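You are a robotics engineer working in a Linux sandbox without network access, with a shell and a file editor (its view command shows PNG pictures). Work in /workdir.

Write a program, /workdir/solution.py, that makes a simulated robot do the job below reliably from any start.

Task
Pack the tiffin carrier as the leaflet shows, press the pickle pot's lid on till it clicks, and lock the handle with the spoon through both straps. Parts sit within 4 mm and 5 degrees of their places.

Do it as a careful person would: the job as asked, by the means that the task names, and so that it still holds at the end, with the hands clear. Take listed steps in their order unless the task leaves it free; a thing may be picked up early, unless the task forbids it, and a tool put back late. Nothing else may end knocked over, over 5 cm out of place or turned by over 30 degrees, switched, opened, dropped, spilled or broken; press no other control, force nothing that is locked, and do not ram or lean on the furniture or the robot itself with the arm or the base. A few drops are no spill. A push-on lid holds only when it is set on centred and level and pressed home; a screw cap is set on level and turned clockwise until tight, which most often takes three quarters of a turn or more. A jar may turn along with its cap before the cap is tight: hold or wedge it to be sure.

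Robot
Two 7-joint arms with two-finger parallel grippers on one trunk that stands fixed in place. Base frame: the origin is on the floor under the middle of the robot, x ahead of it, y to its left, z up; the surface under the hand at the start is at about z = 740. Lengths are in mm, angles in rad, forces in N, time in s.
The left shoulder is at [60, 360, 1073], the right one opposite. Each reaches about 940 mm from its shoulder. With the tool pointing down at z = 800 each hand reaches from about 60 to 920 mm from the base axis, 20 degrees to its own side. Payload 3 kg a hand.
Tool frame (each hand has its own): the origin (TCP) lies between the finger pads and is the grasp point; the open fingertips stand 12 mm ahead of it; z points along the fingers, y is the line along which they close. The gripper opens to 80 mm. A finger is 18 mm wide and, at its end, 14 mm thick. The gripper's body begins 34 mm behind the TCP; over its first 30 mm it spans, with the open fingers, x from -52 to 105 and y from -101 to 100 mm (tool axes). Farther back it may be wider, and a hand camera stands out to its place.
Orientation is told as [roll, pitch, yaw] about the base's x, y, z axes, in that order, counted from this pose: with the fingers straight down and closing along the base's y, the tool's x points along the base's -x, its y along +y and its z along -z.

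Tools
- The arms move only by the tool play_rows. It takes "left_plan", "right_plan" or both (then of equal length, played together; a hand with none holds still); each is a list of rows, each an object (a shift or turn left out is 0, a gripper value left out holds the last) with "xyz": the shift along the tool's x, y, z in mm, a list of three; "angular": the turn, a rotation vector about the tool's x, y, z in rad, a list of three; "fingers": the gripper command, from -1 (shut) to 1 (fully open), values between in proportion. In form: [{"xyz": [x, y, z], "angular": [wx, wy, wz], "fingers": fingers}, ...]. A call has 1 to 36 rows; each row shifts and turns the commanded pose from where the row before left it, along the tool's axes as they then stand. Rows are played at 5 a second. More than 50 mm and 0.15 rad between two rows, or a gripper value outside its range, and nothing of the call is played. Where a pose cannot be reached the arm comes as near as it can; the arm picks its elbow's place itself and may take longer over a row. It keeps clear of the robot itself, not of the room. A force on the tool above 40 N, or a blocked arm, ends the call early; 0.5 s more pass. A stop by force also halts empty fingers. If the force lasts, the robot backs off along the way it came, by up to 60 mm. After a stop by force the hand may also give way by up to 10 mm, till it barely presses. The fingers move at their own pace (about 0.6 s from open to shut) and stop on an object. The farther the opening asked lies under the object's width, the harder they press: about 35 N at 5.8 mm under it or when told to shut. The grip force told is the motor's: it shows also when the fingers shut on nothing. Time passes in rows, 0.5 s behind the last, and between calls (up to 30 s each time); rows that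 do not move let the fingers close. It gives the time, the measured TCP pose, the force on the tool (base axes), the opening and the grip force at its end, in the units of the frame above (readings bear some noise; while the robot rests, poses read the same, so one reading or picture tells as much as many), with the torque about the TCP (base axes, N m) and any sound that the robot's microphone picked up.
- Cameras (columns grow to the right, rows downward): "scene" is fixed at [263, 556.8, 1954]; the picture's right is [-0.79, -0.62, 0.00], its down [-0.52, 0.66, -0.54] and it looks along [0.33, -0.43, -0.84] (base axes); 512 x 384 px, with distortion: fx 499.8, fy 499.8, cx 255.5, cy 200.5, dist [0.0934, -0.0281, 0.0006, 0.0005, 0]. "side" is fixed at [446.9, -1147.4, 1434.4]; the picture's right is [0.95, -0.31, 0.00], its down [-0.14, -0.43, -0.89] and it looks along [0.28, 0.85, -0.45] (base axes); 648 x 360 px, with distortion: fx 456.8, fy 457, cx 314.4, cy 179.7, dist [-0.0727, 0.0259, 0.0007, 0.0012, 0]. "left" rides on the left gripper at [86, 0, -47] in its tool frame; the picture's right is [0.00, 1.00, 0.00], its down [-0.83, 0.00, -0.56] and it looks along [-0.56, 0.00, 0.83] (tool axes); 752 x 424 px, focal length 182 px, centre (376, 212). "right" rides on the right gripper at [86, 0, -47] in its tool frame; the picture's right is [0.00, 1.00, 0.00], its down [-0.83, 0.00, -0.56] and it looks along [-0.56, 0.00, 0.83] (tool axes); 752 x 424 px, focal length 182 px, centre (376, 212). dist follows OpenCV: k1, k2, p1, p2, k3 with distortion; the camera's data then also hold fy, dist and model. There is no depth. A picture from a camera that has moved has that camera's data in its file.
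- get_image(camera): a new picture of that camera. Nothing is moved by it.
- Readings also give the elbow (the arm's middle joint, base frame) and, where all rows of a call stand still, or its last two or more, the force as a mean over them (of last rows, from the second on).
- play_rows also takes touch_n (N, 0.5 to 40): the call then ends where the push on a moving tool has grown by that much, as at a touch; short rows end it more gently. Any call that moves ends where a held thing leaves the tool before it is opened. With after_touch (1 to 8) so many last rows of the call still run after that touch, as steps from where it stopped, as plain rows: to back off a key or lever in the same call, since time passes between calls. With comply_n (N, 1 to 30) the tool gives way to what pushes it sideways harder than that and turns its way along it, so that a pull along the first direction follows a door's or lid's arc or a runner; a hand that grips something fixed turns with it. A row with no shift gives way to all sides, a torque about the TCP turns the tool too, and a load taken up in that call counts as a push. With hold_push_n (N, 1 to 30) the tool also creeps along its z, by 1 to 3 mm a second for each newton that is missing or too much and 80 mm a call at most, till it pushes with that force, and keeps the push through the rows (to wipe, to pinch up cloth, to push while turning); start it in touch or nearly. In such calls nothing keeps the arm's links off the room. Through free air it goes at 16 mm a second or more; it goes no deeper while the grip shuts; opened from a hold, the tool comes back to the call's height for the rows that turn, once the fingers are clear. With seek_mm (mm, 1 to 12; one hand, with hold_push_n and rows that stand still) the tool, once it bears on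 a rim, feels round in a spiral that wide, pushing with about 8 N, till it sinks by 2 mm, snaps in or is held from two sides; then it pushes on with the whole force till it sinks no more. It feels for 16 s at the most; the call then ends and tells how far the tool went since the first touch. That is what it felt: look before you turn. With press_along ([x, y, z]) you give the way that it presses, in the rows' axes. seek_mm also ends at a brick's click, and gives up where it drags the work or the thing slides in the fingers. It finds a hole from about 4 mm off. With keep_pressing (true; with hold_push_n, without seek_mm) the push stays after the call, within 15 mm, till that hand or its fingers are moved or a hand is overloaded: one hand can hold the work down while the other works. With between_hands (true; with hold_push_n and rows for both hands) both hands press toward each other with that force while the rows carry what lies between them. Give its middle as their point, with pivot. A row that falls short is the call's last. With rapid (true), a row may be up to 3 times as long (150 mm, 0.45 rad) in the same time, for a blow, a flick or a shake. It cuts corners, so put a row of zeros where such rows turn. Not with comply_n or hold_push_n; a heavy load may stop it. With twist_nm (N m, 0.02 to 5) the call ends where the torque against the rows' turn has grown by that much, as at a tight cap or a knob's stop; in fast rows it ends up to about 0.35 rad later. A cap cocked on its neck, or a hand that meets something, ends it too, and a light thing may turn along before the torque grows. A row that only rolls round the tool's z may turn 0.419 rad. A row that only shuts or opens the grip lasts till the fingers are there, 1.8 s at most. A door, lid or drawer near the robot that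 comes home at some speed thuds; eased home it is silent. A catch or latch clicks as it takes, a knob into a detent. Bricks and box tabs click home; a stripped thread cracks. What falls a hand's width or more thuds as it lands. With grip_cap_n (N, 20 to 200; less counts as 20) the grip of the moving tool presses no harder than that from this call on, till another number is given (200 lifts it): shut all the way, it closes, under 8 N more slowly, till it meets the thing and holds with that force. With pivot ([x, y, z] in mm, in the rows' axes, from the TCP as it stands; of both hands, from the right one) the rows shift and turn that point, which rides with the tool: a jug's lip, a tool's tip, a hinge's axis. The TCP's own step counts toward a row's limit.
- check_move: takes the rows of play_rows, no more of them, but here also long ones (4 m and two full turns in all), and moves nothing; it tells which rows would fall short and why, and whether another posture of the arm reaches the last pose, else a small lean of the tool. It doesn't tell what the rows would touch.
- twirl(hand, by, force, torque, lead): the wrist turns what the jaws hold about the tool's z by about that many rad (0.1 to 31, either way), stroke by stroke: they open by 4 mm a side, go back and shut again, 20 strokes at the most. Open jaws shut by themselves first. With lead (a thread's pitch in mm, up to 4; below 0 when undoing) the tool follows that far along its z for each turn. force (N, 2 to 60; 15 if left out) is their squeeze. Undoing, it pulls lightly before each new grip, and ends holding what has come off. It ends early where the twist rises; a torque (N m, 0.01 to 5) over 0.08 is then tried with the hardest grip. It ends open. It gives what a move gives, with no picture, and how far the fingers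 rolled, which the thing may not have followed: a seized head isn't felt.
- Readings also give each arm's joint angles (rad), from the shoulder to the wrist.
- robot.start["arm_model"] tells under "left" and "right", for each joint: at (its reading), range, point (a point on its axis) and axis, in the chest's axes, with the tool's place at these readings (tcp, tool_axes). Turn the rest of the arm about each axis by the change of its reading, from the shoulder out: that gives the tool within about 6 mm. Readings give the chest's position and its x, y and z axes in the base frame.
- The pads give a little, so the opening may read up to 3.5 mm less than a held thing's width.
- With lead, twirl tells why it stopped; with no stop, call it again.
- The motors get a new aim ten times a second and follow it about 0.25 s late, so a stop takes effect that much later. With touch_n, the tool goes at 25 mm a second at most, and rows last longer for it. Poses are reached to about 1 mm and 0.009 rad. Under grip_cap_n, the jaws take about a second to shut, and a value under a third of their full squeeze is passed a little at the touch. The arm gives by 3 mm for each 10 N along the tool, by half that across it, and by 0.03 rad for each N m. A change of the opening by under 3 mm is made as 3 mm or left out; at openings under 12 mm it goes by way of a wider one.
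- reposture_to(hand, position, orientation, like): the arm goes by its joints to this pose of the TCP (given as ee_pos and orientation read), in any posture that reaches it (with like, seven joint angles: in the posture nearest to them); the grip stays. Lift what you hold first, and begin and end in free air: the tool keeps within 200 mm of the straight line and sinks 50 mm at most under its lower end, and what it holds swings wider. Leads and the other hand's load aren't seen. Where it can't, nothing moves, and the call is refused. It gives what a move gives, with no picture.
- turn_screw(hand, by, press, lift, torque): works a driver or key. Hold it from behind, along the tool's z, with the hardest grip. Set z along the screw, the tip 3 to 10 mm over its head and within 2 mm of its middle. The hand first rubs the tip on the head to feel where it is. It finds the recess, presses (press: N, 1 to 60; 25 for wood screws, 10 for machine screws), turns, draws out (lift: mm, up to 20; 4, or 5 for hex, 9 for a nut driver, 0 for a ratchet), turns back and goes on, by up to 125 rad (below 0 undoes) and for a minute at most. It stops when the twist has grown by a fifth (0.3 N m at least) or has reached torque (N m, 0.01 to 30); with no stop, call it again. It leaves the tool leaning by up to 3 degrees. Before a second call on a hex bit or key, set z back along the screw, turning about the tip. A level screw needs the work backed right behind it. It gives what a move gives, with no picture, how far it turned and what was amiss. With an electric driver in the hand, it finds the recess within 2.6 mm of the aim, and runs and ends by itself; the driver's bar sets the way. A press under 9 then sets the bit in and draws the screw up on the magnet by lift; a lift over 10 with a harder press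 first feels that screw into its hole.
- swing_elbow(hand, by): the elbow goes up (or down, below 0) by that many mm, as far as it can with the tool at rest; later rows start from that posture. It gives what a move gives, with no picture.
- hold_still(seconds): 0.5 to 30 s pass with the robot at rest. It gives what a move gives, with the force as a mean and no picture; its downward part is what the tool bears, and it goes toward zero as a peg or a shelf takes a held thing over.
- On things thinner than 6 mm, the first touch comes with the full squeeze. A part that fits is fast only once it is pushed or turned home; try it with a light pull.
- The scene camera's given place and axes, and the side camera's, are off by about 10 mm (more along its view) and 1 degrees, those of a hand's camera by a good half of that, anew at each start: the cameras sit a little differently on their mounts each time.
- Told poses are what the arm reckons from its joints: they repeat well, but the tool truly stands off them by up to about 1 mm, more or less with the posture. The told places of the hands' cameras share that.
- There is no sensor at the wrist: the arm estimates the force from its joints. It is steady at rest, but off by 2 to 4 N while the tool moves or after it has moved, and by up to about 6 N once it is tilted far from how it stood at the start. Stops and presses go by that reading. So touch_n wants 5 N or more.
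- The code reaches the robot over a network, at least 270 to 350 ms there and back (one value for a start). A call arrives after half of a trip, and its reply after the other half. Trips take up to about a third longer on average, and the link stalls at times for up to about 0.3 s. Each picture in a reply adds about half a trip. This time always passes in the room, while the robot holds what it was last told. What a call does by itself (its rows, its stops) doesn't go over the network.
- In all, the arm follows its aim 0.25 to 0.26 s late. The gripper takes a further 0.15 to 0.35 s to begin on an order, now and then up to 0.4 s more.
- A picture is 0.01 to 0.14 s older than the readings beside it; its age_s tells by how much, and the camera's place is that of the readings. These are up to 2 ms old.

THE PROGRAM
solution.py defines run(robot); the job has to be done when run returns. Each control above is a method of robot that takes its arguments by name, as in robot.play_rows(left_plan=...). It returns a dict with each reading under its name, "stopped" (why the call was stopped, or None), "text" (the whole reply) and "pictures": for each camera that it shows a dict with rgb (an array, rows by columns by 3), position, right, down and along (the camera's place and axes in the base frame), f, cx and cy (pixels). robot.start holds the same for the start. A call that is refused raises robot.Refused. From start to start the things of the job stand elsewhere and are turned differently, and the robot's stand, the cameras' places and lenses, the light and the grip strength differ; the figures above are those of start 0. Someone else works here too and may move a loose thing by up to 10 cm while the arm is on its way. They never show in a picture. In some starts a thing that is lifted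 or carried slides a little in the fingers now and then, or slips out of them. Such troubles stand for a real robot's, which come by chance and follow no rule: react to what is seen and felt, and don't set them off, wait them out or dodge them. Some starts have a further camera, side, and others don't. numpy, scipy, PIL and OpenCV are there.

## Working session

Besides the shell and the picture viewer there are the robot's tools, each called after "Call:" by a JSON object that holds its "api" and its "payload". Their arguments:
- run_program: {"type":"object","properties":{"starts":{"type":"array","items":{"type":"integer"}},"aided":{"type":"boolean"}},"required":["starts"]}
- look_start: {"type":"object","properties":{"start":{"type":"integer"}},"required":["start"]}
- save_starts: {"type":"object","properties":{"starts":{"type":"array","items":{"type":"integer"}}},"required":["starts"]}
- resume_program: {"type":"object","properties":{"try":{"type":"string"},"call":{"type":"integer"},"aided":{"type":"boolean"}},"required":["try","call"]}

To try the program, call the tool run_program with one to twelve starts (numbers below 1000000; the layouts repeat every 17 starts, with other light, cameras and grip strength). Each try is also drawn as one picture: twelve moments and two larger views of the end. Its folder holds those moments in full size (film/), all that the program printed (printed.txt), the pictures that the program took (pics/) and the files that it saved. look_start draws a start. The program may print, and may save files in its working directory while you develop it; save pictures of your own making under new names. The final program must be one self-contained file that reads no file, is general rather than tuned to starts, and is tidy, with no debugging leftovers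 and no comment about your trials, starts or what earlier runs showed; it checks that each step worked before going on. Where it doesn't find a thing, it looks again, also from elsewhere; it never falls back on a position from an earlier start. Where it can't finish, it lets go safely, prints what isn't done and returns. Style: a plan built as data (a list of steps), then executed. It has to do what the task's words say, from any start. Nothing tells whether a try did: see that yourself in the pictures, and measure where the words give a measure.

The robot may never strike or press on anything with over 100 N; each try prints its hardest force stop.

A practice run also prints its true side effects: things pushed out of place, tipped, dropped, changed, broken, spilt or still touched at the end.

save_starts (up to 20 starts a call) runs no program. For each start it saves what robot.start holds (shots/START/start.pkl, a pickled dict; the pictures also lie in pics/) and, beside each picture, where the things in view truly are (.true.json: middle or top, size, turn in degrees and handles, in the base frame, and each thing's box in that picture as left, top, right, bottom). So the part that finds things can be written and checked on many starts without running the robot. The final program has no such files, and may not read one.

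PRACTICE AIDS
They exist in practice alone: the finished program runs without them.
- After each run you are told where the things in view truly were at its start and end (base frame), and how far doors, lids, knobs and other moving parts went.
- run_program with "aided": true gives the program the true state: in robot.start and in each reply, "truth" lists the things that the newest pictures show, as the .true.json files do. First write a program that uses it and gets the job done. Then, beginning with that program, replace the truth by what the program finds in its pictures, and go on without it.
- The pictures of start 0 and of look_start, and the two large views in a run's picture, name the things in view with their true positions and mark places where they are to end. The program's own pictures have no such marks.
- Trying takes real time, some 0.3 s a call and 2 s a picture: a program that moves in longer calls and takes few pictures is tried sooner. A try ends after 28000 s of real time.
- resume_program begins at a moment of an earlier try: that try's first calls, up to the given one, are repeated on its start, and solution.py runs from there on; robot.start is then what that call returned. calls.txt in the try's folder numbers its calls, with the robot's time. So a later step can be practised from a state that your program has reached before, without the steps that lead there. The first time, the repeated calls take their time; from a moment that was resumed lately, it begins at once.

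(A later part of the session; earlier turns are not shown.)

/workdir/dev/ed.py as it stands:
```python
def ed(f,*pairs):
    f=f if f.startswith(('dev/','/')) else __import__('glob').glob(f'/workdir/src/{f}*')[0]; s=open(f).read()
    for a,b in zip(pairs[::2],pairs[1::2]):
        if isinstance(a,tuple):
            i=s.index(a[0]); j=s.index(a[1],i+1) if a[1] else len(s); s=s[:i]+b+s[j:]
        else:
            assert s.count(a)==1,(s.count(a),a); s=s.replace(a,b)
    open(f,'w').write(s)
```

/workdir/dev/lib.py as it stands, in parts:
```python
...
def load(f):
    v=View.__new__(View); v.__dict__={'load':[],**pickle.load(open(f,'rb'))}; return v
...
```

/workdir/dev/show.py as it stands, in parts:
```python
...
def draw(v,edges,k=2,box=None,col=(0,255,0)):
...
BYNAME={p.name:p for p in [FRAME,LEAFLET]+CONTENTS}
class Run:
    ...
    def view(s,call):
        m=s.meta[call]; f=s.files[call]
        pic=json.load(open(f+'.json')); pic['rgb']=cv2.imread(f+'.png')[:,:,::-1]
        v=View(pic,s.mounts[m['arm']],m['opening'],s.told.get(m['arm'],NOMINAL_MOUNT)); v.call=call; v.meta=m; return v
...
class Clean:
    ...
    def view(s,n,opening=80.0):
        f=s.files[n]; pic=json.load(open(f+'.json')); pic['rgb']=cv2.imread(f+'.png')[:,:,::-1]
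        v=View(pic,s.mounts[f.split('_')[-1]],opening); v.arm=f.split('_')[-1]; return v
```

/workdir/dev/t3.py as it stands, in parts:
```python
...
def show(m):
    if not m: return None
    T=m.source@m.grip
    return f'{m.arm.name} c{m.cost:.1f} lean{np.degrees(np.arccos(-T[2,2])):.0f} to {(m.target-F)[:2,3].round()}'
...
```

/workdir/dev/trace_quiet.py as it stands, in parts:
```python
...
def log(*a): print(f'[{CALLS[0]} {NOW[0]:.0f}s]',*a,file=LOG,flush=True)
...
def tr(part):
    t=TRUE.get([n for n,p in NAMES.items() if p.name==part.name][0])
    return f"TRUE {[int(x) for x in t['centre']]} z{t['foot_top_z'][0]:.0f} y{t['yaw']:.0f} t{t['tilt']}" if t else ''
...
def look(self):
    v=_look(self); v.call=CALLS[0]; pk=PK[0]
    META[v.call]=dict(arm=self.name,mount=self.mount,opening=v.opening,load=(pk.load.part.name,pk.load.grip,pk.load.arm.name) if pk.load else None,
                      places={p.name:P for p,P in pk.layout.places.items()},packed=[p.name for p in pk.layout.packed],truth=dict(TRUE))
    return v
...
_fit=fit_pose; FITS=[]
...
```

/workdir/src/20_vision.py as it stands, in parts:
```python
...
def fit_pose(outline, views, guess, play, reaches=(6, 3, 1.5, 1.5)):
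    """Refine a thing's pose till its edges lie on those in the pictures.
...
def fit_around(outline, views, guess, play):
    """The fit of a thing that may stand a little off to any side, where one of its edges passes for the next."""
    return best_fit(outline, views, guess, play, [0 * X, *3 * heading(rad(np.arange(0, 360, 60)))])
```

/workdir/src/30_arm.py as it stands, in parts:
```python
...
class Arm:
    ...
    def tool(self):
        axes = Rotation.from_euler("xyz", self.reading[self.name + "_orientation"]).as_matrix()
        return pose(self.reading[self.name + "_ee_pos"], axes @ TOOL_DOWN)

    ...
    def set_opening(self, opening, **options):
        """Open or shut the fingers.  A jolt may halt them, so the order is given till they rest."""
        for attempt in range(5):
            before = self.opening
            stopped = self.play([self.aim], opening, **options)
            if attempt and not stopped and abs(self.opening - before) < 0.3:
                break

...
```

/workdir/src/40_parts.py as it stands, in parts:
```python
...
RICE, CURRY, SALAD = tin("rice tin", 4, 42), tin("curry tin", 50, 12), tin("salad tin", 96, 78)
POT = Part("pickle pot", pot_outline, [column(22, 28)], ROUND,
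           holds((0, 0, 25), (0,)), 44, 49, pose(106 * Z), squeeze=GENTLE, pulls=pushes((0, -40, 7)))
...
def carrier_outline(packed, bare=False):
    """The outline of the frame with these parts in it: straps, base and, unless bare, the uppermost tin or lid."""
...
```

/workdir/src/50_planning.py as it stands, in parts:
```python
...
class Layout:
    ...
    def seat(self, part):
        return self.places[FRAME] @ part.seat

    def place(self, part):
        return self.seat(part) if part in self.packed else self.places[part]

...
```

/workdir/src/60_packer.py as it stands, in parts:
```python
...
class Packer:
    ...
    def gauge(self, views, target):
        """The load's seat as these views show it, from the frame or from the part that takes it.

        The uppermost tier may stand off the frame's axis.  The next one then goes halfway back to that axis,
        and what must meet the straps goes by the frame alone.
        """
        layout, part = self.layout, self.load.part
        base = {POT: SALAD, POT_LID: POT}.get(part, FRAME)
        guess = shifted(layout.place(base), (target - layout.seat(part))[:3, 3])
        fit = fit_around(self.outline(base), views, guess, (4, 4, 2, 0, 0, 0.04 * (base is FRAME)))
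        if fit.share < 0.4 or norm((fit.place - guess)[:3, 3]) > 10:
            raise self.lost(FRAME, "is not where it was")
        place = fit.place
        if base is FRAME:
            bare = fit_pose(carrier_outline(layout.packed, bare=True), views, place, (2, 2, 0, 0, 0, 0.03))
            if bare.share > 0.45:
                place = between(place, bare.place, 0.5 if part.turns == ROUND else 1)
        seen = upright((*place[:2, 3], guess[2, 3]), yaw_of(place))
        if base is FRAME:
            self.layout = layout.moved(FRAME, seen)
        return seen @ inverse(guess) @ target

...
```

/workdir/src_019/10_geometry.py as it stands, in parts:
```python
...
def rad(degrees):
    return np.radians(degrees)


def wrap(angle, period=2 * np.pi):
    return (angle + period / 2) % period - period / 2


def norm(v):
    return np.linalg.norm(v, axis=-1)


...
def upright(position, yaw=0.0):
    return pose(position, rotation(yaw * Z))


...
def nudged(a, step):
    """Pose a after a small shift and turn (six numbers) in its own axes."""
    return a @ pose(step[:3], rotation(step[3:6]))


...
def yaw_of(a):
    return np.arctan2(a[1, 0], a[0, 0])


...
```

```bash
cd /workdir && cat > /tmp/e.py <<'E'
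exec(open('/workdir/dev/show.py').read())
np.set_printoptions(precision=2,suppress=True,linewidth=200)
C=pickle.load(open('/tmp/gauge.pk','rb')); rng=np.random.default_rng(0); res={}
for c in C:
    if c['part']=='handle': continue
    packed=[BYNAME[n] for n in c['packed']]; top=BYNAME[c['top']]; V=c['views']; o=carrier_outline(packed)
    guess=nudged(upright((*c['place'][:2,3],740),yaw_of(c['place'])),np.r_[rng.normal(0,1,2),0,0,0,rng.normal(0,.01)])
    f=fit_around(o,V,guess,(4,4,2,0,0,.04))
    tin=fit_pose(top.outline,V,c['place']@top.seat,(2,2,0,0,0,0),(2,1.5,1.5))
    for name,r in(('6',(6,3,1.5,1.5)),('3',(3,1.5,1.5))):
        b=fit_pose(carrier_outline(packed,True),V,f.place,(2,2,0,0,0,.03),r)
        e=norm((b.place-tin.place)[:2,3]-(c['frame']-c['tin']))
        res.setdefault(name,[]).append((b.share,e,abs(np.degrees(wrap(yaw_of(b.place)-rad(c['yaw']),np.pi)))))
    for v in V: v.layers={}
for k,v in res.items():
    v=np.array(v); print(k,len(v),'share min',np.sort(v[:,0])[:4],'err mean',v[:,1].mean().round(2),np.sort(v[:,1])[-3:],'yaw',v[:,2].mean().round(2),np.sort(v[:,2])[-3:])
E
python3 /tmp/e.py; sed -n '/===== 4/,/===== 9/p' runs/060_start400012/log.txt | grep -v "take \|held " | cut -c1-190
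```

```text
6 127 share min [0.58 0.65 0.67 0.67] err mean 0.6 [1.34 1.35 1.94] yaw 0.38 [1.04 1.04 1.21]
3 127 share min [0.59 0.66 0.67 0.67] err mean 0.61 [1.35 1.36 1.94] yaw 0.38 [1.04 1.05 1.21]
[127 231s] ===== 4 set the salad tin on the curry tin
[127 231s] TAKE salad tin right lean -0.0 cost 0.2 to [754.7 -86.4 836. ] y91.6 t0.0
[140 249s]    gauge outline d [-0.3 -0.5  1. ] [ 0.   0.  -0.2] 0.91/255 [755.2 -86.7 741. ] y91.4 t0.0 TRUE [755, -87, 837] z740 y-89 t0
[140 249s]    gauge outline d [0.  0.1 0. ] [0. 0. 0.] 1.00/141 [755.2 -86.7 741. ] y91.4 t0.0 TRUE [755, -87, 837] z740 y-89 t0
[142 252s]    gauge outline d [0.1 0.2 0.5] [ 0.  0. -0.] 0.86/409 [755.  -86.6 740.5] y91.4 t0.0 TRUE [755, -87, 837] z740 y-89 t0
[142 252s]    gauge outline d [0. 0. 0.] [0. 0. 0.] 0.95/236 [755.  -86.5 740.5] y91.4 t0.0 TRUE [755, -87, 837] z740 y-89 t0
[144 254s]    gauge outline d [-0.   0.   0.4] [0. 0. 0.] 0.85/571 [755.  -86.6 740.4] y91.4 t0.0 TRUE [755, -87, 837] z740 y-89 t0
[144 254s]    gauge outline d [0. 0. 0.] [0.  0.  0.1] 0.95/343 [754.9 -86.5 740.4] y91.5 t0.0 TRUE [755, -87, 837] z740 y-89 t0
[155 273s]    STOP stopped in row 12 (right hand): the force on the tool changed by as mu [418.8, 449.6, 1081.2] [700.1, -88.7, 885.8]
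[159 277s]    locate tin d [-0.   0.1  1.3] [-0. -0. -0.] 0.76/85 [754.8 -86.6 837.3] y91.4 t0.0 TRUE [755, -87, 862] z836 y177 t0
[163 280s]    locate tin d [-0.1  0.3  1.3] [-0.1  0.1 -0. ] 0.81/307 [754.7 -86.6 837.3] y91.4 t0.1 TRUE [755, -87, 862] z836 y177 t0
[163 280s] ===== 5 set the pickle pot in the salad tin
[163 280s] TAKE pickle pot left lean -0.0 cost 13.7 to [665.3 114.1 740. ] y-20.0 t0.0
[179 310s]    STOP stopped in row 11 (left hand): the force on the tool changed by as muc [666.1, 115.0, 768.3] [421.4, -450.0, 1079.2]
[183 314s]    locate pot d [-0.5 -0.6 -1. ] [0.1 0.1 0. ] 0.99/107 [664.6 113.7 739. ] y-20.0 t0.1 TRUE [665, 114, 754] z740 y14 t0
[187 317s]    locate pot d [-0.4 -0.6 -1.1] [0.1 0.2 0. ] 0.98/317 [664.7 113.7 738.9] y-20.0 t0.2 TRUE [665, 114, 754] z740 y14 t0
[187 317s] TAKE pickle pot right lean -0.0 cost 3.6 to [755.  -86.6 846. ] y51.4 t0.0
[201 344s]    gauge tin d [0.1 0.4 1.1] [0. 0. 0.] 0.89/145 [754.6 -86.5 837.1] y91.4 t0.0 TRUE [755, -87, 862] z836 y177 t0
[203 346s]    gauge tin d [-0. -0.  1.] [0. 0. 0.] 0.93/283 [754.6 -86.5 837. ] y91.4 t0.0 TRUE [755, -87, 862] z836 y177 t0
[205 348s]    gauge tin d [-0.1  0.   1. ] [0. 0. 0.] 0.94/418 [754.6 -86.6 837. ] y91.4 t0.0 TRUE [755, -87, 862] z836 y177 t0
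[216 364s]    STOP stopped in row 15 (right hand): the force on the tool changed by as mu [420.7, 451.8, 1079.3] [755.0, -87.0, 870.4]
[217 366s]    MOVED salad tin [756.0, -87.0, 862.0] [758.0, -89.0, 862.0] yaw 177.0 177.0 tilt 0
[220 368s]    locate pot d [-1.2 -1.8  1.8] [-0.   0.4 -0. ] 0.82/79 [755.3 -88.6 847.8] y51.4 t0.4 TRUE [757, -88, 860] z846 y19 t0
[224 372s]    locate pot d [-0.4 -1.8  1.3] [0.2 0.  0. ] 0.90/268 [755.8 -88.  847.3] y51.4 t0.2 TRUE [757, -88, 860] z846 y19 t0
[224 372s] ===== 6 lay the pot's lid on the pot
[224 372s] TAKE pot lid left lean 12.0 cost 13.9 to [755.  -86.6 867.5] y-58.6 t0.0
[238 397s]    gauge pot d [-2.3 -1.2 -0.8] [0. 0. 0.] 0.55/54 [756.2 -88.9 845.2] y91.4 t0.0 TRUE [757, -88, 860] z846 y19 t0
[240 399s]    gauge pot d [-0.6 -0.  -1.5] [0. 0. 0.] 0.76/153 [756.3 -89.4 844.5] y91.4 t0.0 TRUE [757, -88, 860] z846 y19 t0
[242 401s]    gauge pot d [ 0.  -0.1 -1.6] [0. 0. 0.] 0.82/246 [756.3 -89.4 844.4] y91.4 t0.0 TRUE [757, -88, 860] z846 y19 t0
[251 414s]    STOP stopped in row 15 (left hand): the force on the tool changed by as muc [758.4, -89.6, 880.6] [421.0, -451.2, 1078.0]
[255 418s]    locate pot_lid d [ 0.2  0.2 -1.2] [ 0.1 -0.3 -0. ] 0.85/39 [756.6 -89.5 866.3] y-58.6 t0.4 TRUE [758, -89, 873] z867 y-137 t0
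[259 422s]    locate pot_lid d [ 0.1  0.3 -1.1] [-0.2  0.1  0. ] 0.89/121 [756.7 -89.4 866.4] y-58.6 t0.2 TRUE [758, -89, 873] z867 y-137 t0
[259 422s] ===== 7 press the pot's lid on till it clicks
[264 434s]    press pot_lid d [ 0.8 -2.8 -0.9] [0. 0. 0.] 0.93/64 [757.6 -87.7 866.6] y51.4 t0.0 TRUE [758, -89, 873] z867 y-137 t0
[268 438s]    press pot_lid d [ 0.5 -2.8 -0.4] [0. 0. 0.] 0.95/123 [757.5 -87.9 867.1] y51.4 t0.0 TRUE [758, -89, 873] z867 y-137 t0
[268 438s]    press outline d [ 0.  -1.2  0.5] [0.  0.  0.9] 0.53/303 [756.2 -86.5 740.5] y92.3 t0.0 TRUE [758, -89, 873] z867 y-137 t0
[270 443s]    STOP stopped in row 9 (right hand): the force on the tool changed by as muc [421.2, 449.9, 1079.0] [758.3, -88.7, 891.2]
[276 451s]    HEARD snap
[278 452s]    SHORT right want [756.7 -86.5 915.3] y-128.6 t179.4 is [755.3 -86.9 901.2] y-128.5 t179.8 spare 58.67525801179136 (np.float64(-0.5234580158387854), np.float64(2.600458015838785
[280 454s] ===== 8 lay the tiffin lid on the salad tin
[280 454s] TAKE tiffin lid right lean -0.0 cost 0.0 to [755.  -86.6 882. ] y51.4 t0.0
[293 473s]    gauge outline d [-0.7 -0.7  2.4] [0.  0.  0.9] 0.63/133 [755.7 -87.2 742.4] y92.3 t0.0 TRUE [755, -87, 837] z740 y-89 t0
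[293 473s]    gauge outline d [1.8 1.8 0. ] [ 0.   0.  -2.2] 0.83/92 [753.8 -85.5 742.4] y90.1 t0.0 TRUE [755, -87, 837] z740 y-89 t0
[295 476s]    gauge outline d [ 0.  -0.5  0.7] [ 0.   0.  -0.4] 0.73/260 [755.3 -86.3 740.7] y90.9 t0.0 TRUE [755, -87, 837] z740 y-89 t0
[295 476s]    gauge outline d [0.1 0.8 0. ] [0.  0.  0.5] 0.94/203 [754.5 -86.2 740.7] y91.4 t0.0 TRUE [755, -87, 837] z740 y-89 t0
[297 478s]    gauge outline d [-0.2 -0.5  0.4] [ 0.  0. -0.] 0.72/377 [755.4 -86.4 740.4] y91.1 t0.0 TRUE [755, -87, 837] z740 y-89 t0
[297 478s]    gauge outline d [0.  0.7 0. ] [0.  0.  0.5] 0.94/306 [754.7 -86.4 740.4] y91.6 t0.0 TRUE [755, -87, 837] z740 y-89 t0
[304 491s]    STOP stopped in row 13 (right hand): the force on the tool changed by as mu [421.2, 450.1, 1079.0] [756.3, -87.0, 907.7]
[308 495s]    locate lid d [-0.3 -0.4  0.9] [-0.2 -0.  -0. ] 0.76/85 [755.1 -86.9 882.9] y51.4 t0.2 TRUE [756, -87, 896] z882 y-87 t0
[312 498s]    locate lid d [-0.4 -0.4  0.9] [-0.1  0.1 -0. ] 0.89/303 [755.1 -87.  882.9] y51.4 t0.1 TRUE [756, -87, 896] z882 y-87 t0
[312 498s] ===== 9 slip the handle over both straps
```

```bash
cd /workdir && sed -n '/===== 5/,/===== 6/p' runs/060_start400012/log.txt | tail -22 | cut -c1-200; sed -n 214,222p runs/060_start400012/calls.txt | cut -c1-260; grep -n "^POT = " -A5 src/40_parts.py;  grep -n "^POT_LID = " -A5 src/40_parts.py; grep -h "MOVED salad" runs/0[3-6]*/log.txt | wc -l;  grep "MOVED salad" runs/0[3-6]*/log.txt | cut -c1-150 | grep 862 | head -20
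cat > /tmp/v.py <<'E'
exec(open('/workdir/dev/show.py').read())
R=Run('060_start400012')
ims=[draw(R.view(c),[],k=2,box=(176,60,576,424)) for c in sorted(R.meta) if 211<=c<=224]
print([c for c in sorted(R.meta) if 211<=c<=224])
while len(ims)%3: ims.append(ims[-1]*0)
cv2.imwrite('/workdir/view/a.png',np.vstack([np.hstack(ims[i:i+3]) for i in range(0,len(ims),3)]))
E
python3 /tmp/v.py
```

```text
[187 317s]    locate pot d [-0.4 -0.6 -1.1] [0.1 0.2 0. ] 0.98/317 [664.7 113.7 738.9] y-20.0 t0.2 TRUE [665, 114, 754] z740 y14 t0
[187 317s] TAKE pickle pot right lean -0.0 cost 3.6 to [755.  -86.6 846. ] y51.4 t0.0
[191 328s]    take pot d [0.8 1.  0.9] [0. 0. 0.] 1.00/107 [664.7 115.  740.9] y40.0 t0.0 TRUE [665, 114, 754] z740 y14 t0
[193 330s]    take pot d [-0.1  0.   0.8] [0. 0. 0.] 1.00/215 [664.7 115.  740.8] y40.0 t0.0 TRUE [665, 114, 754] z740 y14 t0
[195 334s]    take pot d [-0.  -0.   0.8] [0. 0. 0.] 0.97/313 [664.7 115.  740.8] y40.0 t0.0 TRUE [665, 114, 754] z740 y14 t0
[199 340s]    held [ 0.6 -0.   0.6] [ 0.2 -0.5  0. ] 0.89/77 disp1.0 o41.2 at [664.4 115.7 753.5] y39.9 t0.2 TRUE [665, 115, 768] z754 y14 t0
[201 344s]    held [-0.1 -0.4 -0. ] [-0.6 -0.  -0. ] 0.89/75 disp0.5 o41.1 at [699.9 -43.8 947.3] y51.2 t0.1 TRUE [700, -45, 961] z946 y19 t0
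[201 344s]    gauge tin d [0.1 0.4 1.1] [0. 0. 0.] 0.89/145 [754.6 -86.5 837.1] y91.4 t0.0 TRUE [755, -87, 862] z836 y177 t0
[203 346s]    held [0. 0. 0.] [ 0.  -0.1  0. ] 0.84/71 disp0.1 o41.1 at [754.8 -86.  946. ] y51.4 t0.3 TRUE [755, -87, 959] z945 y19 t0
[203 346s]    gauge tin d [-0. -0.  1.] [0. 0. 0.] 0.93/283 [754.6 -86.5 837. ] y91.4 t0.0 TRUE [755, -87, 862] z836 y177 t0
[205 348s]    held [ 0.  -0.1  0.1] [-0.1 -0.1 -0. ] 0.83/70 disp0.1 o41.1 at [754.4 -86.7 940.5] y51.4 t0.3 TRUE [754, -87, 954] z939 y19 t1
[205 348s]    gauge tin d [-0.1  0.   1. ] [0. 0. 0.] 0.94/418 [754.6 -86.6 837. ] y91.4 t0.0 TRUE [755, -87, 862] z836 y177 t0
[207 350s]    held [ 0.2  0.1 -0.1] [ 0.2 -0.1  0. ] 0.82/71 disp0.3 o41.1 at [754.7 -86.1 929. ] y51.4 t0.3 TRUE [755, -87, 942] z928 y19 t1
[209 352s]    held [ 0.2  0.1 -0.1] [ 0.2 -0.1  0. ] 0.81/68 disp0.3 o41.1 at [754.9 -86.3 912.6] y51.9 t0.3 TRUE [755, -87, 926] z912 y20 t0
[211 354s]    held [0. 0. 0.] [ 0.  -0.1 -0. ] 0.77/64 disp0.1 o41.1 at [755.3 -86.9 895. ] y51.4 t0.3 TRUE [755, -87, 908] z894 y19 t0
[213 357s]    held [ 0.2  0.3 -0.2] [0.4 0.1 0. ] 0.79/61 disp0.5 o41.1 at [754.1 -86.7 874.3] y51.4 t0.4 TRUE [754, -87, 888] z873 y19 t1
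[215 360s]    held [ 0.6  0.3 -0.4] [ 0.4 -0.1 -0. ] 0.85/70 disp0.8 o41.1 at [754.1 -86.8 855. ] y51.4 t0.2 TRUE [754, -88, 868] z854 y19 t1
[216 364s]    STOP stopped in row 15 (right hand): the force on the tool changed by as mu [420.7, 451.8, 1079.3] [755.0, -87.0, 870.4]
[217 366s]    MOVED salad tin [756.0, -87.0, 862.0] [758.0, -89.0, 862.0] yaw 177.0 177.0 tilt 0
[220 368s]    locate pot d [-1.2 -1.8  1.8] [-0.   0.4 -0. ] 0.82/79 [755.3 -88.6 847.8] y51.4 t0.4 TRUE [757, -88, 860] z846 y19 t0
[224 372s]    locate pot d [-0.4 -1.8  1.3] [0.2 0.  0. ] 0.90/268 [755.8 -88.  847.3] y51.4 t0.2 TRUE [757, -88, 860] z846 y19 t0
[224 372s] ===== 6 lay the pot's lid on the pot
214 359.7 s play_rows
215 360.0 s get_image
216 364.0 s play_rows
217 365.7 s play_rows
218 366.7 s play_rows
219 368.4 s play_rows
220 368.8 s get_image
221 369.9 s play_rows
222 370.2 s get_image
291:POT = Part("pickle pot", pot_outline, [column(22, 28)], ROUND,
292-           holds((0, 0, 25), (0,)), 44, 49, pose(106 * Z), squeeze=GENTLE, pulls=pushes((0, -40, 7)))
293-POT_LID = Part("pot lid", pot_lid_outline, [column(24, 11)], ROUND,
294-               holds((0, 0, 12.5), (0,), {**LEANS, 24: 11}), 46.5, 60, pose(127.5 * Z), squeeze=GENTLE,
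295-               pulls=drags((0, 5, 11)))
296-LID = Part("tiffin lid", lid_outline, [column(TIN_RADIUS, 12), column(14, 28)], ROUND,
293:POT_LID = Part("pot lid", pot_lid_outline, [column(24, 11)], ROUND,
294-               holds((0, 0, 12.5), (0,), {**LEANS, 24: 11}), 46.5, 60, pose(127.5 * Z), squeeze=GENTLE,
295-               pulls=drags((0, 5, 11)))
296-LID = Part("tiffin lid", lid_outline, [column(TIN_RADIUS, 12), column(14, 28)], ROUND,
297-           holds((0, 0, 24.5), (0,)), 27, 46, pose(142 * Z), pulls=pushes((0, -32, 18), (0, -76, 3)))
298-HANDLE = Part("handle", handle_outline, [column(0, 4, (71, 19)), column(8, 50, (36, 9))], 2,
35
runs/034_start56/log.txt:[384 586s]    MOVED salad tin [737.0, -91.0, 862.0] [738.0, -82.0, 862.0] yaw 51.0 50.0 tilt 0
runs/034_start56/log.txt:[475 704s]    MOVED salad tin [739.0, -83.0, 862.0] [739.0, -71.0, 862.0] yaw 51.0 50.0 tilt 0
runs/034_start56/log.txt:[478 707s]    MOVED salad tin [739.0, -71.0, 862.0] [740.0, -57.0, 862.0] yaw 50.0 49.0 tilt 0
runs/037_start70/log.txt:[224 416s]    MOVED salad tin [753.0, -86.0, 862.0] [755.0, -88.0, 862.0] yaw -171.0 -172.0 tilt 0
runs/037_start72/log.txt:[198 358s]    MOVED salad tin [675.0, 126.0, 862.0] [678.0, 126.0, 862.0] yaw 162.0 162.0 tilt 0
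runs/037_start73/log.txt:[197 340s]    MOVED salad tin [736.0, -91.0, 862.0] [739.0, -93.0, 862.0] yaw 51.0 51.0 tilt 0
runs/052_start300008/log.txt:[209 374s]    MOVED salad tin [706.0, 24.0, 862.0] [749.0, 50.0, 862.0] yaw -81.0 180.0 tilt 0
runs/053_start300011/log.txt:[312 515s]    MOVED salad tin [706.0, 24.0, 862.0] [700.0, 99.0, 862.0] yaw -81.0 23.0 tilt 0
runs/054_start10/log.txt:[535 944s]    MOVED salad tin [779.0, 74.0, 862.0] [780.0, 82.0, 866.0] yaw -45.0 -45.0 tilt 4
runs/054_start10/log.txt:[538 948s]    MOVED salad tin [780.0, 82.0, 866.0] [779.0, 74.0, 862.0] yaw -45.0 -45.0 tilt 0
runs/054_start10/log.txt:[702 1186s]    MOVED salad tin [776.0, 74.0, 862.0] [776.0, 83.0, 866.0] yaw -47.0 -47.0 tilt 4
runs/054_start10/log.txt:[705 1190s]    MOVED salad tin [776.0, 83.0, 866.0] [776.0, 75.0, 862.0] yaw -47.0 -47.0 tilt 0
runs/054_start10/log.txt:[717 1206s]    MOVED salad tin [776.0, 75.0, 862.0] [777.0, 85.0, 866.0] yaw -47.0 -47.0 tilt 4
runs/054_start10/log.txt:[720 1209s]    MOVED salad tin [778.0, 85.0, 866.0] [776.0, 76.0, 862.0] yaw -47.0 -48.0 tilt 0
runs/054_start10/log.txt:[732 1225s]    MOVED salad tin [776.0, 77.0, 862.0] [777.0, 86.0, 866.0] yaw -47.0 -47.0 tilt 4
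runs/054_start10/log.txt:[735 1228s]    MOVED salad tin [777.0, 86.0, 866.0] [776.0, 77.0, 862.0] yaw -48.0 -48.0 tilt 0
runs/054_start10/log.txt:[747 1244s]    MOVED salad tin [776.0, 77.0, 862.0] [776.0, 87.0, 866.0] yaw -48.0 -47.0 tilt 4
runs/054_start10/log.txt:[750 1248s]    MOVED salad tin [776.0, 87.0, 866.0] [776.0, 78.0, 862.0] yaw -47.0 -48.0 tilt 0
runs/054_start10/log.txt:[805 1326s]    MOVED salad tin [776.0, 79.0, 862.0] [776.0, 87.0, 866.0] yaw -48.0 -48.0 tilt 4
runs/054_start10/log.txt:[808 1330s]    MOVED salad tin [776.0, 87.0, 866.0] [775.0, 79.0, 862.0] yaw -48.0 -48.0 tilt 0
[211, 213, 215, 220, 222, 224]
```

View /workdir/view/a.png

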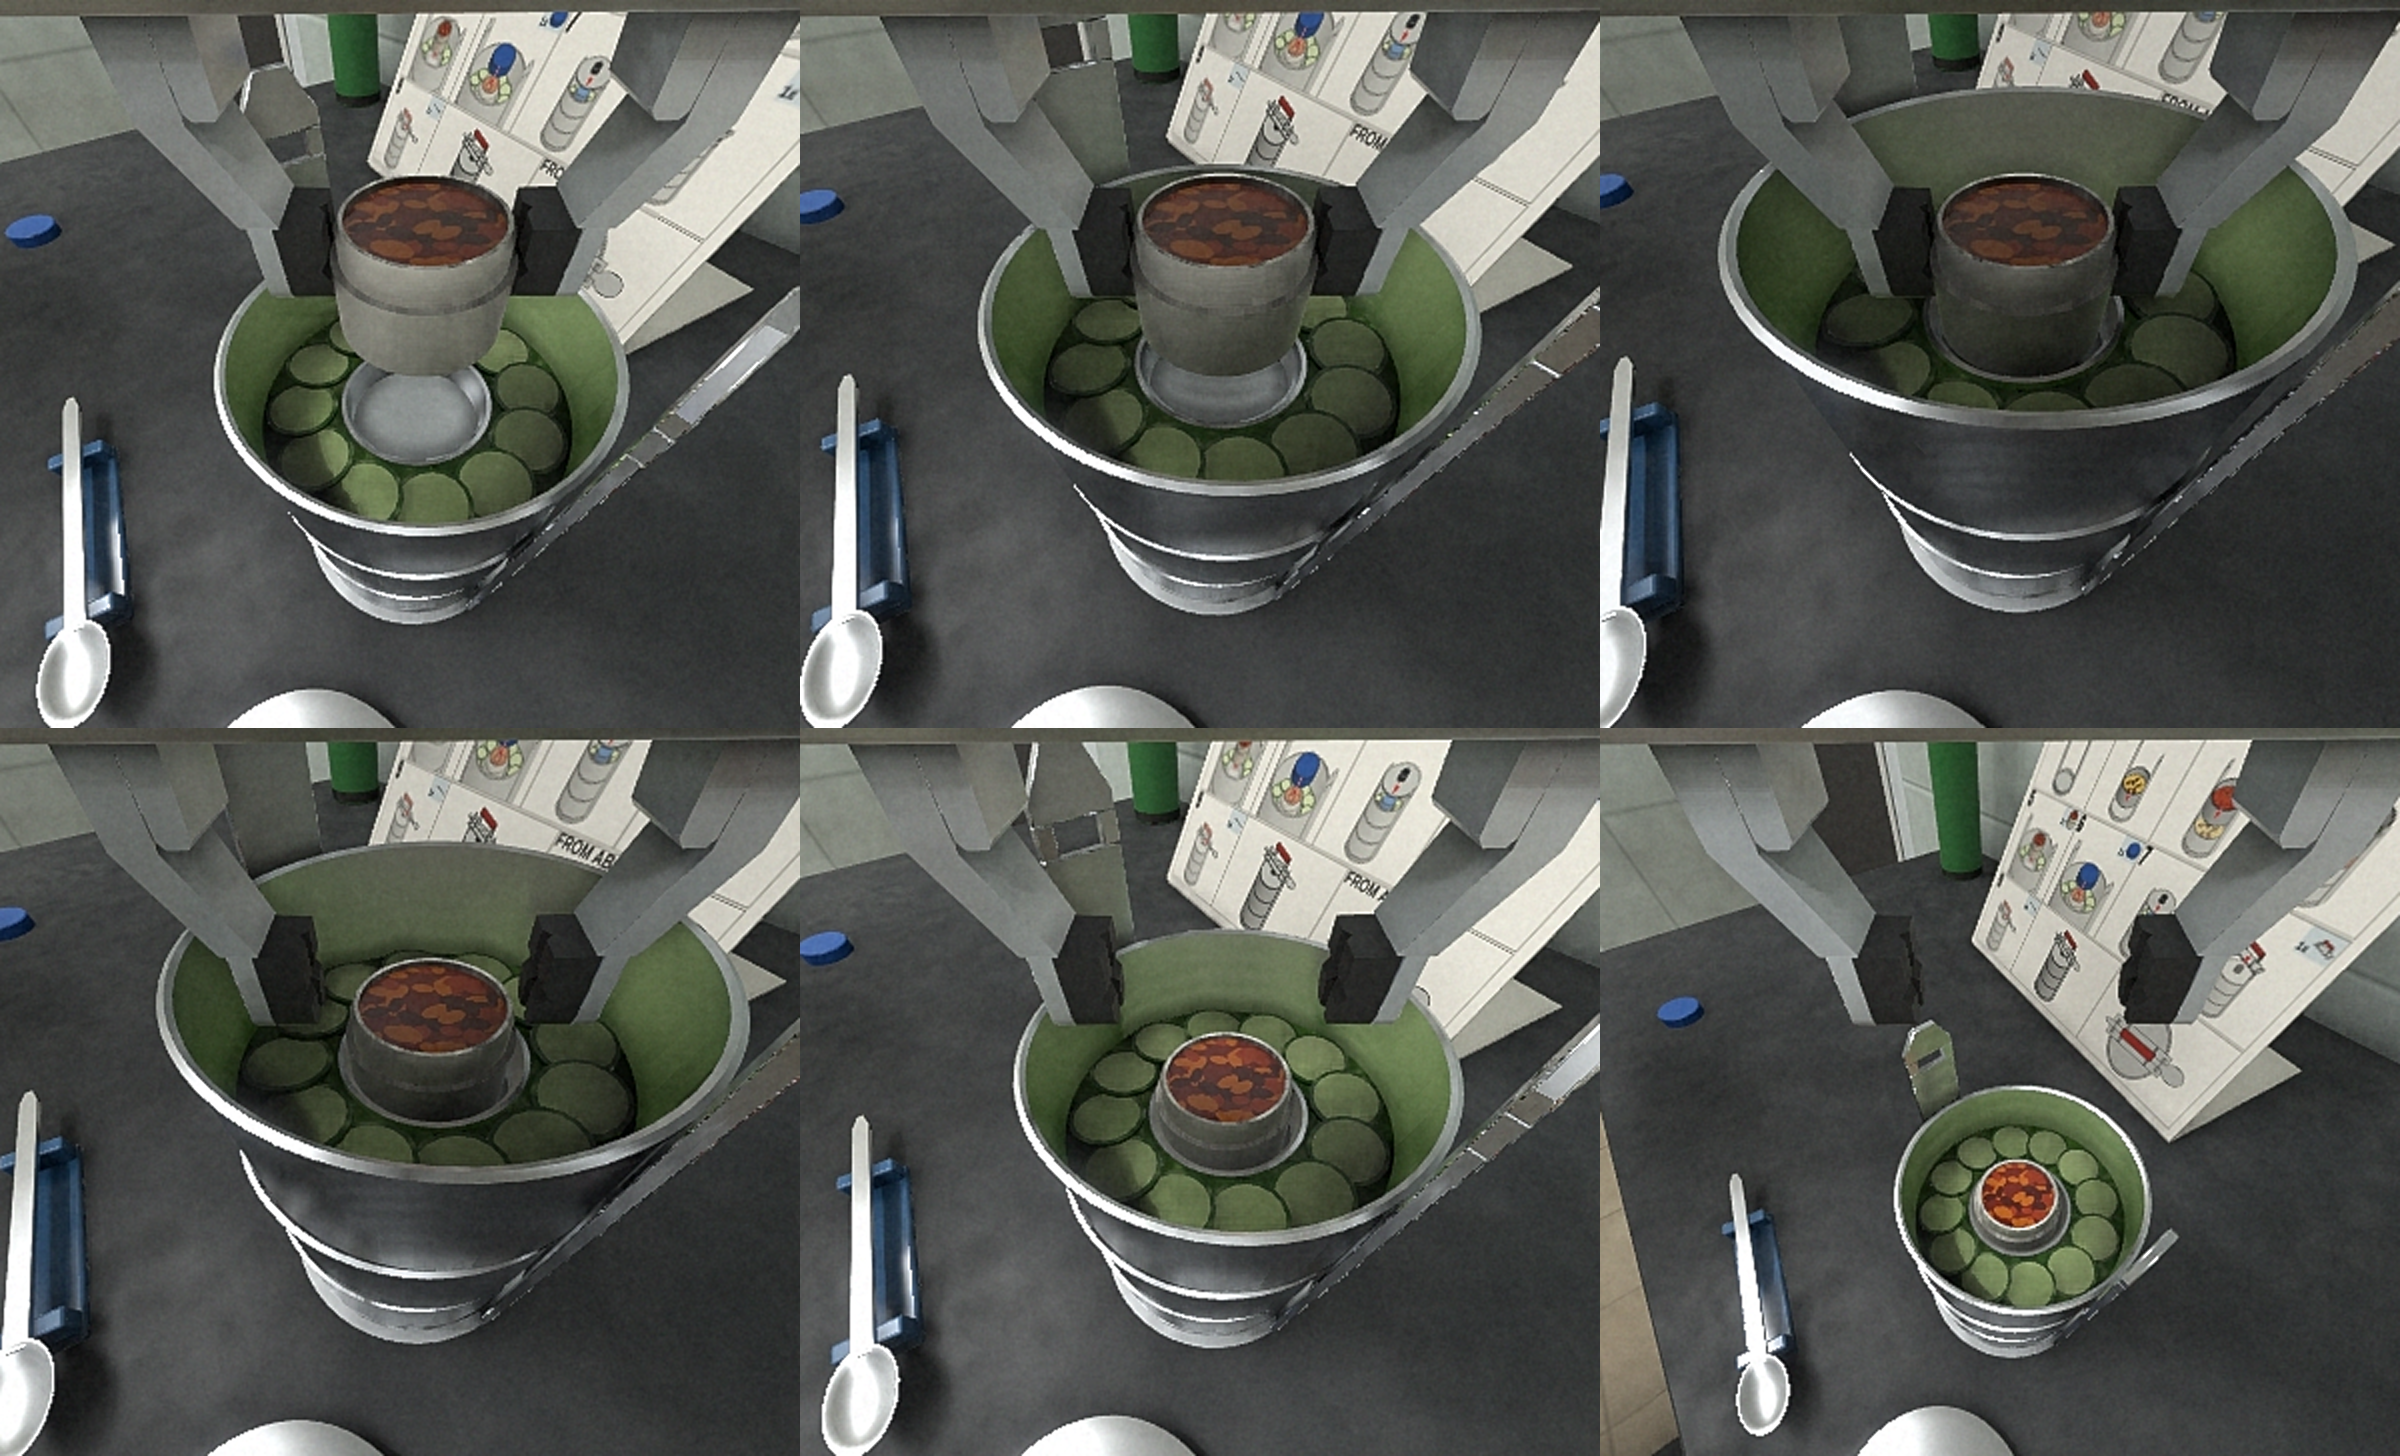

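```bash
cd /workdir && sed -n 1,189p src/30_arm.py; grep -n "TIN_RADIUS\|^GENTLE\|^FINGERTIP" src/*.py | head -12
```

```text
# ---------------------------------------------------------------- arms

WRIST_BACK, WRIST_OFFSET, ARM_LENGTH = 207.0, 88.0, 719.0
WRIST_RANGE = (-3.648, 2.077)
FINGERTIP = 10.5
GENTLE, FIRM = 20, 200      # limits of the grip's force, in N


class Trouble(Exception):
    """A step did not go as it should have."""


@dataclass
class Pace:
    """The longest shift and turn of one row."""
    shift: float
    turn: float


BRISK, STEADY, SLOW, CREEP = Pace(45, 0.135), Pace(26, 0.09), Pace(6, 0.03), Pace(1.2, 0.01)


def in_rows(start, end):
    """The way to a pose in as few rows as the robot takes."""
    distance, angle = gap(start, end)
    count = int(max(distance / 49.5, angle / 0.148)) + 1
    return [between(start, end, (k + 1) / count) for k in range(count)]


def easing(rows):
    """The shares of a way that are done after each row; the first row and the last are shorter."""
    steps = np.ones(int(np.ceil(rows)) + 1 if rows > 1 else 1)
    steps[[0, -1]] = 0.5
    return np.cumsum(steps) / steps.sum()


def tool_yaw(tool):
    """The yaw that a tool would have if it were turned to point down by the shortest way."""
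    return np.arctan2(-tool[1, 0] - tool[0, 1], tool[1, 1] - tool[0, 0])


def pointing_down(tool):
    return tool_pose(tool[:3, 3], tool_yaw(tool))


def drawn_back(tool, distance):
    return tool @ pose(-distance * Z)


class Arm:
    """One arm with its gripper and its camera."""

    def __init__(self, robot, name):
        self.robot, self.name = robot, name
        self.side = 1 if name == "left" else -1
        start = self.reading = robot.start
        self.shoulder = np.add(start["chest position"],
                               np.dot(start["arm_model"][name]["point"][0], start["chest axes"]))
        self.home = tool_pose((420, self.side * 450, 1080))
        self.posture = start[name + "_joint angles"]
        self.mount = NOMINAL_MOUNT          # where the camera sits
        self.told_mount = NOMINAL_MOUNT     # where the robot takes it to sit
        self.aim = self.tool
        self.sounds = ""

    # What the arm can do.

    def wrist(self, tools):
        """Where the wrist stands, as near to the shoulder as may be, for tool poses."""
        axis = tools[..., :3, 2]
        flange = tools[..., :3, 3] - WRIST_BACK * axis
        away = flange - self.shoulder
        return flange - WRIST_OFFSET * unit(away - axis * np.sum(away * axis, -1, keepdims=True))

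    def spare_reach(self, tools):
        return ARM_LENGTH - norm(self.wrist(tools) - self.shoulder)

    def wrist_turn(self, tools):
        """The last joint's angle for tool poses, and how far that is from its limits."""
        axis = tools[..., :3, 2]
        outward = tools[..., :3, 3] - WRIST_BACK * axis - self.wrist(tools)
        turn = self.side * np.arctan2(-np.sum(outward * tools[..., :3, 1], -1),
                                      -np.sum(outward * tools[..., :3, 0], -1))
        middle, half = np.mean(WRIST_RANGE), np.ptp(WRIST_RANGE) / 2
        off_middle = wrap(turn - middle)
        return middle + off_middle, half - np.abs(off_middle)

    def swing(self, start, end):
        """The turn about the vertical from one tool pose to another that the last joint allows."""
        def yaw(tool):
            away = tool[:3, 3] - self.shoulder
            return np.arctan2(away[1], away[0]) + self.side * self.wrist_turn(tool)[0]
        rough = yaw(end) - yaw(start)
        return rough + wrap(tool_yaw(end) - tool_yaw(start) - rough)

    def leg(self, start, end, pace):
        """Poses, one for each row, that lead straight from start to end."""
        swing = self.swing(start, end)
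        if gap(start, end)[1] < 0.3 and abs(swing) > np.pi:
            swing = wrap(swing)
        unswung = pose(end[:3, 3], rotation(-swing * Z) @ end[:3, :3])
        distance, lean = gap(start, unswung)
        poses = []
        for share in easing(max(distance / pace.shift, (abs(swing) + lean) / pace.turn)):
            at = between(start, unswung, share)
            poses.append(pose(at[:3, 3], rotation(share * swing * Z) @ at[:3, :3]))
        return poses

    # What the arm tells.

    @property
    def tool(self):
        axes = Rotation.from_euler("xyz", self.reading[self.name + "_orientation"]).as_matrix()
        return pose(self.reading[self.name + "_ee_pos"], axes @ TOOL_DOWN)

    @property
    def opening(self):
        return self.reading[self.name + "_opening"]

    @property
    def squeeze(self):
        return self.reading[self.name + "_grasp_force"]

    @property
    def wound(self):
        """Whether the elbow has wandered aside."""
        return abs(self.reading[self.name + "_joint angles"][2]) > 0.7

    def grips(self, width):
        return 0.5 * width < self.opening < width + 4 and self.squeeze > 8

    def look(self):
        """A new view.  Its camera's place tells the tool's pose best, so moves go on from that."""
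        reply = self.robot.get_image(camera=self.name)
        self.sounds += reply.get("heard") or ""
        view = View(reply["pictures"][self.name], self.mount, self.opening, self.told_mount)
        self.aim = view.tool
        return view

    # What the arm does.

    def play(self, poses, opening=None, **options):
        """Go through these poses, one a row.  Returns why the arm stopped early, or None."""
        poses = [step for a, b in zip([self.aim] + poses, poses) for step in in_rows(a, b)]
        for first in range(0, len(poses), 36):
            rows = []
            for target in poses[first:first + 36]:
                step = inverse(self.aim) @ target
                rows.append({"xyz": step[:3, 3].tolist(), "angular": rotation_vector(step).tolist()})
                self.aim = target
            if opening is not None and first == 0:
                rows[0]["fingers"] = float(np.clip(opening / 40 - 1, -1, 1))
            try:
                self.reading = self.robot.play_rows(**{self.name + "_plan": rows}, **options)
            except self.robot.Refused as refusal:
                self.aim = self.tool
                raise Trouble(f"the {self.name} arm refused a move: {refusal}") from None
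            self.sounds += self.reading.get("heard") or ""
            distance, angle = gap(self.aim, self.tool)
            if self.reading["stopped"] or distance > 12 or angle > 0.06:
                self.aim = self.tool
                return self.reading["stopped"] or "fell short"
        return None

    def move(self, *targets, pace=BRISK, **options):
        poses = []
        for target in targets:
            poses += self.leg(poses[-1] if poses else self.aim, target, pace)
        return self.play(poses, **options)

    def unwind(self):
        """At home: bring the elbow back up."""
        with contextlib.suppress(self.robot.Refused):
            self.reading = self.robot.reposture_to(hand=self.name, position=self.home[:3, 3].tolist(),
                                                   orientation=[0, 0, 0], like=self.posture)
            self.aim = self.tool

    def set_opening(self, opening, **options):
        """Open or shut the fingers.  A jolt may halt them, so the order is given till they rest."""
        for attempt in range(5):
            before = self.opening
            stopped = self.play([self.aim], opening, **options)
            if attempt and not stopped and abs(self.opening - before) < 0.3:
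                break

    def shut_on(self, part):
        self.set_opening(0, grip_cap_n=part.squeeze)


src/30_arm.py:5:FINGERTIP = 10.5
src/30_arm.py:6:GENTLE, FIRM = 20, 200      # limits of the grip's force, in N
src/40_parts.py:5:TIN_RADIUS, TIN_HEIGHT = 57.5, 52.0
src/40_parts.py:57:    return [circle(TIN_RADIUS, 50.9, **STEEL), circle(54.7, 50.5, **HOLLOW)]
src/40_parts.py:61:    rim = not_behind(circle(TIN_RADIUS, 8.3, **STEEL), eye, in_drum(15, 10, 29))
src/40_parts.py:146:    return [not_behind(part, eye, in_drum(TIN_RADIUS + 0.5, 8, filled)) for part in edges] if filled else edges
src/40_parts.py:268:    return Part(name, tin_outline, [column(TIN_RADIUS, TIN_HEIGHT)], ROUND,
src/40_parts.py:296:LID = Part("tiffin lid", lid_outline, [column(TIN_RADIUS, 12), column(14, 28)], ROUND,
```

```bash
cd /workdir && cat > /tmp/e.py <<'E'
exec(open('/workdir/dev/show.py').read())
import os
np.set_printoptions(precision=1,suppress=True,linewidth=200)
for d in sorted(glob.glob('/workdir/runs/0[4-6]*')):
    if not os.path.exists(d+'/meta.pk'): continue
    M=pickle.load(open(d+'/meta.pk','rb'))['META']; ks=sorted(M)
    for a,b in zip(ks,ks[1:]):
        A,B=M[a],M[b]
        if A['load'] and A['load'][0]==POT.name and not B['load'] and A['truth'].get('pickle pot',{}).get('centre',[0,0,0])[2]>850:
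            t=lambda m,n: np.array(m['truth'][n]['centre'][:2])
            print(d.split('/')[-1],a,A['arm'],'open',A['opening'],B['opening'],'tin moved',t(B,'salad tin')-t(A,'salad tin'),'tin-frame',t(B,'salad tin')-t(B,'tiffin frame'),'pot-tin',t(B,'pickle pot')-t(B,'salad tin'))
E
python3 /tmp/e.py
```

```text
040_start82 194 left open 41.0 49.0 tin moved [0. 0.] tin-frame [0. 0.] pot-tin [-1.  1.]
047_start1015 196 left open 41.2 49.1 tin moved [0. 0.] tin-frame [-1. -1.] pot-tin [0. 1.]
047_start500028 234 left open 41.2 49.2 tin moved [0. 0.] tin-frame [0. 0.] pot-tin [-1.  1.]
047_start94 174 left open 40.9 49.0 tin moved [0. 0.] tin-frame [0. 0.] pot-tin [1. 0.]
047_start96 185 left open 41.1 49.1 tin moved [0. 0.] tin-frame [0. 1.] pot-tin [-1. -1.]
049_start200012 254 left open 41.2 49.3 tin moved [0. 0.] tin-frame [ 1. -1.] pot-tin [0. 1.]
054_start0 203 left open 41.2 49.2 tin moved [-1.  1.] tin-frame [-1.  1.] pot-tin [1. 1.]
054_start1 191 left open 40.6 48.7 tin moved [0. 0.] tin-frame [-1.  1.] pot-tin [0. 2.]
054_start10 206 left open 41.2 49.1 tin moved [0. 0.] tin-frame [ 1. -1.] pot-tin [0. 2.]
054_start11 191 left open 41.2 49.2 tin moved [0. 0.] tin-frame [-1.  1.] pot-tin [-1.  1.]
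054_start2 191 left open 40.8 49.0 tin moved [-2. -1.] tin-frame [-3.  0.] pot-tin [0. 0.]
054_start3 190 left open 41.2 49.0 tin moved [0. 0.] tin-frame [ 1. -1.] pot-tin [-1.  0.]
054_start4 191 left open 41.2 49.3 tin moved [0. 0.] tin-frame [ 1. -1.] pot-tin [0. 2.]
054_start5 209 right open 41.2 49.2 tin moved [ 2. -1.] tin-frame [ 1. -1.] pot-tin [-1.  0.]
054_start6 237 left open 41.0 49.3 tin moved [0. 0.] tin-frame [0. 0.] pot-tin [0. 1.]
054_start7 215 left open 40.6 48.6 tin moved [0. 0.] tin-frame [1. 0.] pot-tin [0. 2.]
054_start8 238 left open 40.9 48.7 tin moved [0. 0.] tin-frame [0. 0.] pot-tin [0. 1.]
054_start9 168 left open 41.0 49.0 tin moved [0. 0.] tin-frame [0. 0.] pot-tin [-1.  1.]
059_start400003 215 left open 41.2 49.3 tin moved [0. 0.] tin-frame [-1. -1.] pot-tin [-1.  1.]
059_start400006 252 right open 41.3 49.1 tin moved [-1.  1.] tin-frame [-4.  2.] pot-tin [0. 0.]
060_start400006 252 right open 41.3 49.1 tin moved [0. 0.] tin-frame [-1.  1.] pot-tin [-1. -1.]
060_start400012 215 right open 41.1 49.1 tin moved [ 3. -2.] tin-frame [ 3. -2.] pot-tin [-1.  1.]
060_start400013 190 left open 40.8 48.8 tin moved [0. 0.] tin-frame [0. 0.] pot-tin [0. 1.]
060_start400014 213 left open 41.4 49.4 tin moved [-1.  0.] tin-frame [-1. -1.] pot-tin [1. 2.]
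060_start400015 190 right open 41.0 49.0 tin moved [0. 0.] tin-frame [0. 1.] pot-tin [-1.  0.]
060_start400016 191 left open 41.0 48.9 tin moved [0. 1.] tin-frame [-1.  0.] pot-tin [1. 1.]
060_start400017 191 left open 40.8 48.9 tin moved [0. 0.] tin-frame [-1.  1.] pot-tin [1. 1.]
060_start400018 276 left open 41.0 49.0 tin moved [0. 0.] tin-frame [0. 0.] pot-tin [0. 2.]
060_start400019 168 left open 41.1 49.1 tin moved [0. 0.] tin-frame [1. 0.] pot-tin [-1.  1.]
060_start400020 215 left open 41.5 49.3 tin moved [0. 0.] tin-frame [0. 1.] pot-tin [-1.  1.]
060_start400021 191 left open 40.9 49.0 tin moved [0. 1.] tin-frame [0. 0.] pot-tin [-1.  1.]
060_start400023 192 right open 41.1 48.9 tin moved [ 1. -2.] tin-frame [ 1. -3.] pot-tin [-1.  1.]
```

```bash
cd /workdir && python3 - <<'E'
exec(open('dev/ed.py').read())
ed('60','''            bare = fit_pose(carrier_outline(layout.packed, bare=True), views, place, (2, 2, 0, 0, 0, 0.03))
''','''            frame_alone = carrier_outline(layout.packed, bare=True)
            bare = fit_pose(frame_alone, views, place, (2, 2, 0, 0, 0, 0.03), (3, 1.5, 1.5))
''')
E
cat dev/build.py
cat > /tmp/exp.py <<'E'
def experiment(pk):
    a=pk.arms[1]; seat=pk.layout.seat(SALAD)
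    def show(tag):
        v=a.look(); f=_fit(SALAD.outline,[v],seat,(4,4,0,0,0,0))
        log(tag,'open',a.opening,'tool',a.tool[:3,3],'force',a.reading['right_wrist_force'],'tin fit',f.place[:2,3],round(f.share,2),tr(SALAD),tr(POT))
    show('touch')
    for o in (44.5,47.6,50.7,54,57.2,60.5):
        a.set_opening(o); show(o)
E
python3 dev/build.py dev/trace_quiet.py runs/060_start400012/state_5.st /tmp/exp.py AT=216 'PRE="experiment(pk)"' UPTO=0
```

```text
import glob,sys,base64,pickle
# build.py [extra files...]  -> solution.py
s=''.join(open(f).read() for f in sorted(glob.glob('/workdir/src/*.py')))
for f in sys.argv[1:]:
    if f.endswith('.st'):
        b=open(f,'rb').read(); s+='\nSTATE=%r\n'%base64.b64encode(b); print('resume at call',pickle.loads(b)['call'])
    elif '=' in f: s+='\n'+f+'\n'
    else: s+='\n'+open(f).read()
compile(s,'solution.py','exec')
open('/workdir/solution.py','w').write(s.rstrip('\n')+'\n')
resume at call 163
```

Call:
{"api": "resume_program", "payload": {"try": "060_start400012", "call": 216, "aided": true}}

```text
start 400012: the program ran to its end; ended at 383 s after 19 calls; force stops 0; side effects: none; picture: runs/061_start400012/film.png
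truly, at the start (base frame, mm): tiffin frame middle [802.0, -85.0, 837.0], turned -75.0 degrees; chicken rice tin middle [676.0, 281.0, 766.0], turned -172.0 degrees; curry tin middle [804.0, -370.0, 766.0], turned -65.0 degrees; salad tin middle [737.0, 71.0, 766.0], turned 177.0 degrees; pickle pot middle [791.0, 230.0, 754.0], turned 23.0 degrees; tiffin lid middle [627.0, -173.0, 754.0], turned -108.0 degrees; tiffin handle middle [619.0, -311.0, 765.0], turned 11.0 degrees; tiffin spoon middle [596.0, 22.0, 759.0], turned -101.0 degrees; pickle pot lid middle [630.0, 420.0, 746.0], turned -74.0 degrees; spoon rest middle [596.0, 22.0, 749.0], turned -101.0 degrees
truly, at the end (base frame, mm): tiffin frame middle [755.0, -87.0, 837.0], turned -89.0 degrees; chicken rice tin middle [755.0, -86.0, 770.0], turned 100.0 degrees; curry tin middle [756.0, -87.0, 816.0], turned 28.0 degrees; salad tin middle [755.0, -87.0, 862.0], turned 176.0 degrees; pickle pot middle [754.0, -87.0, 860.0], turned 17.0 degrees; tiffin lid middle [627.0, -173.0, 754.0], turned -108.0 degrees; tiffin handle middle [619.0, -311.0, 765.0], turned 11.0 degrees; tiffin spoon middle [596.0, 22.0, 759.0], turned -101.0 degrees; pickle pot lid middle [630.0, 420.0, 746.0], turned -74.0 degrees; spoon rest middle [596.0, 22.0, 749.0], turned -101.0 degrees; leaflet middle [1077.0, 103.0, 873.0], turned -99.0 degrees
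done
```

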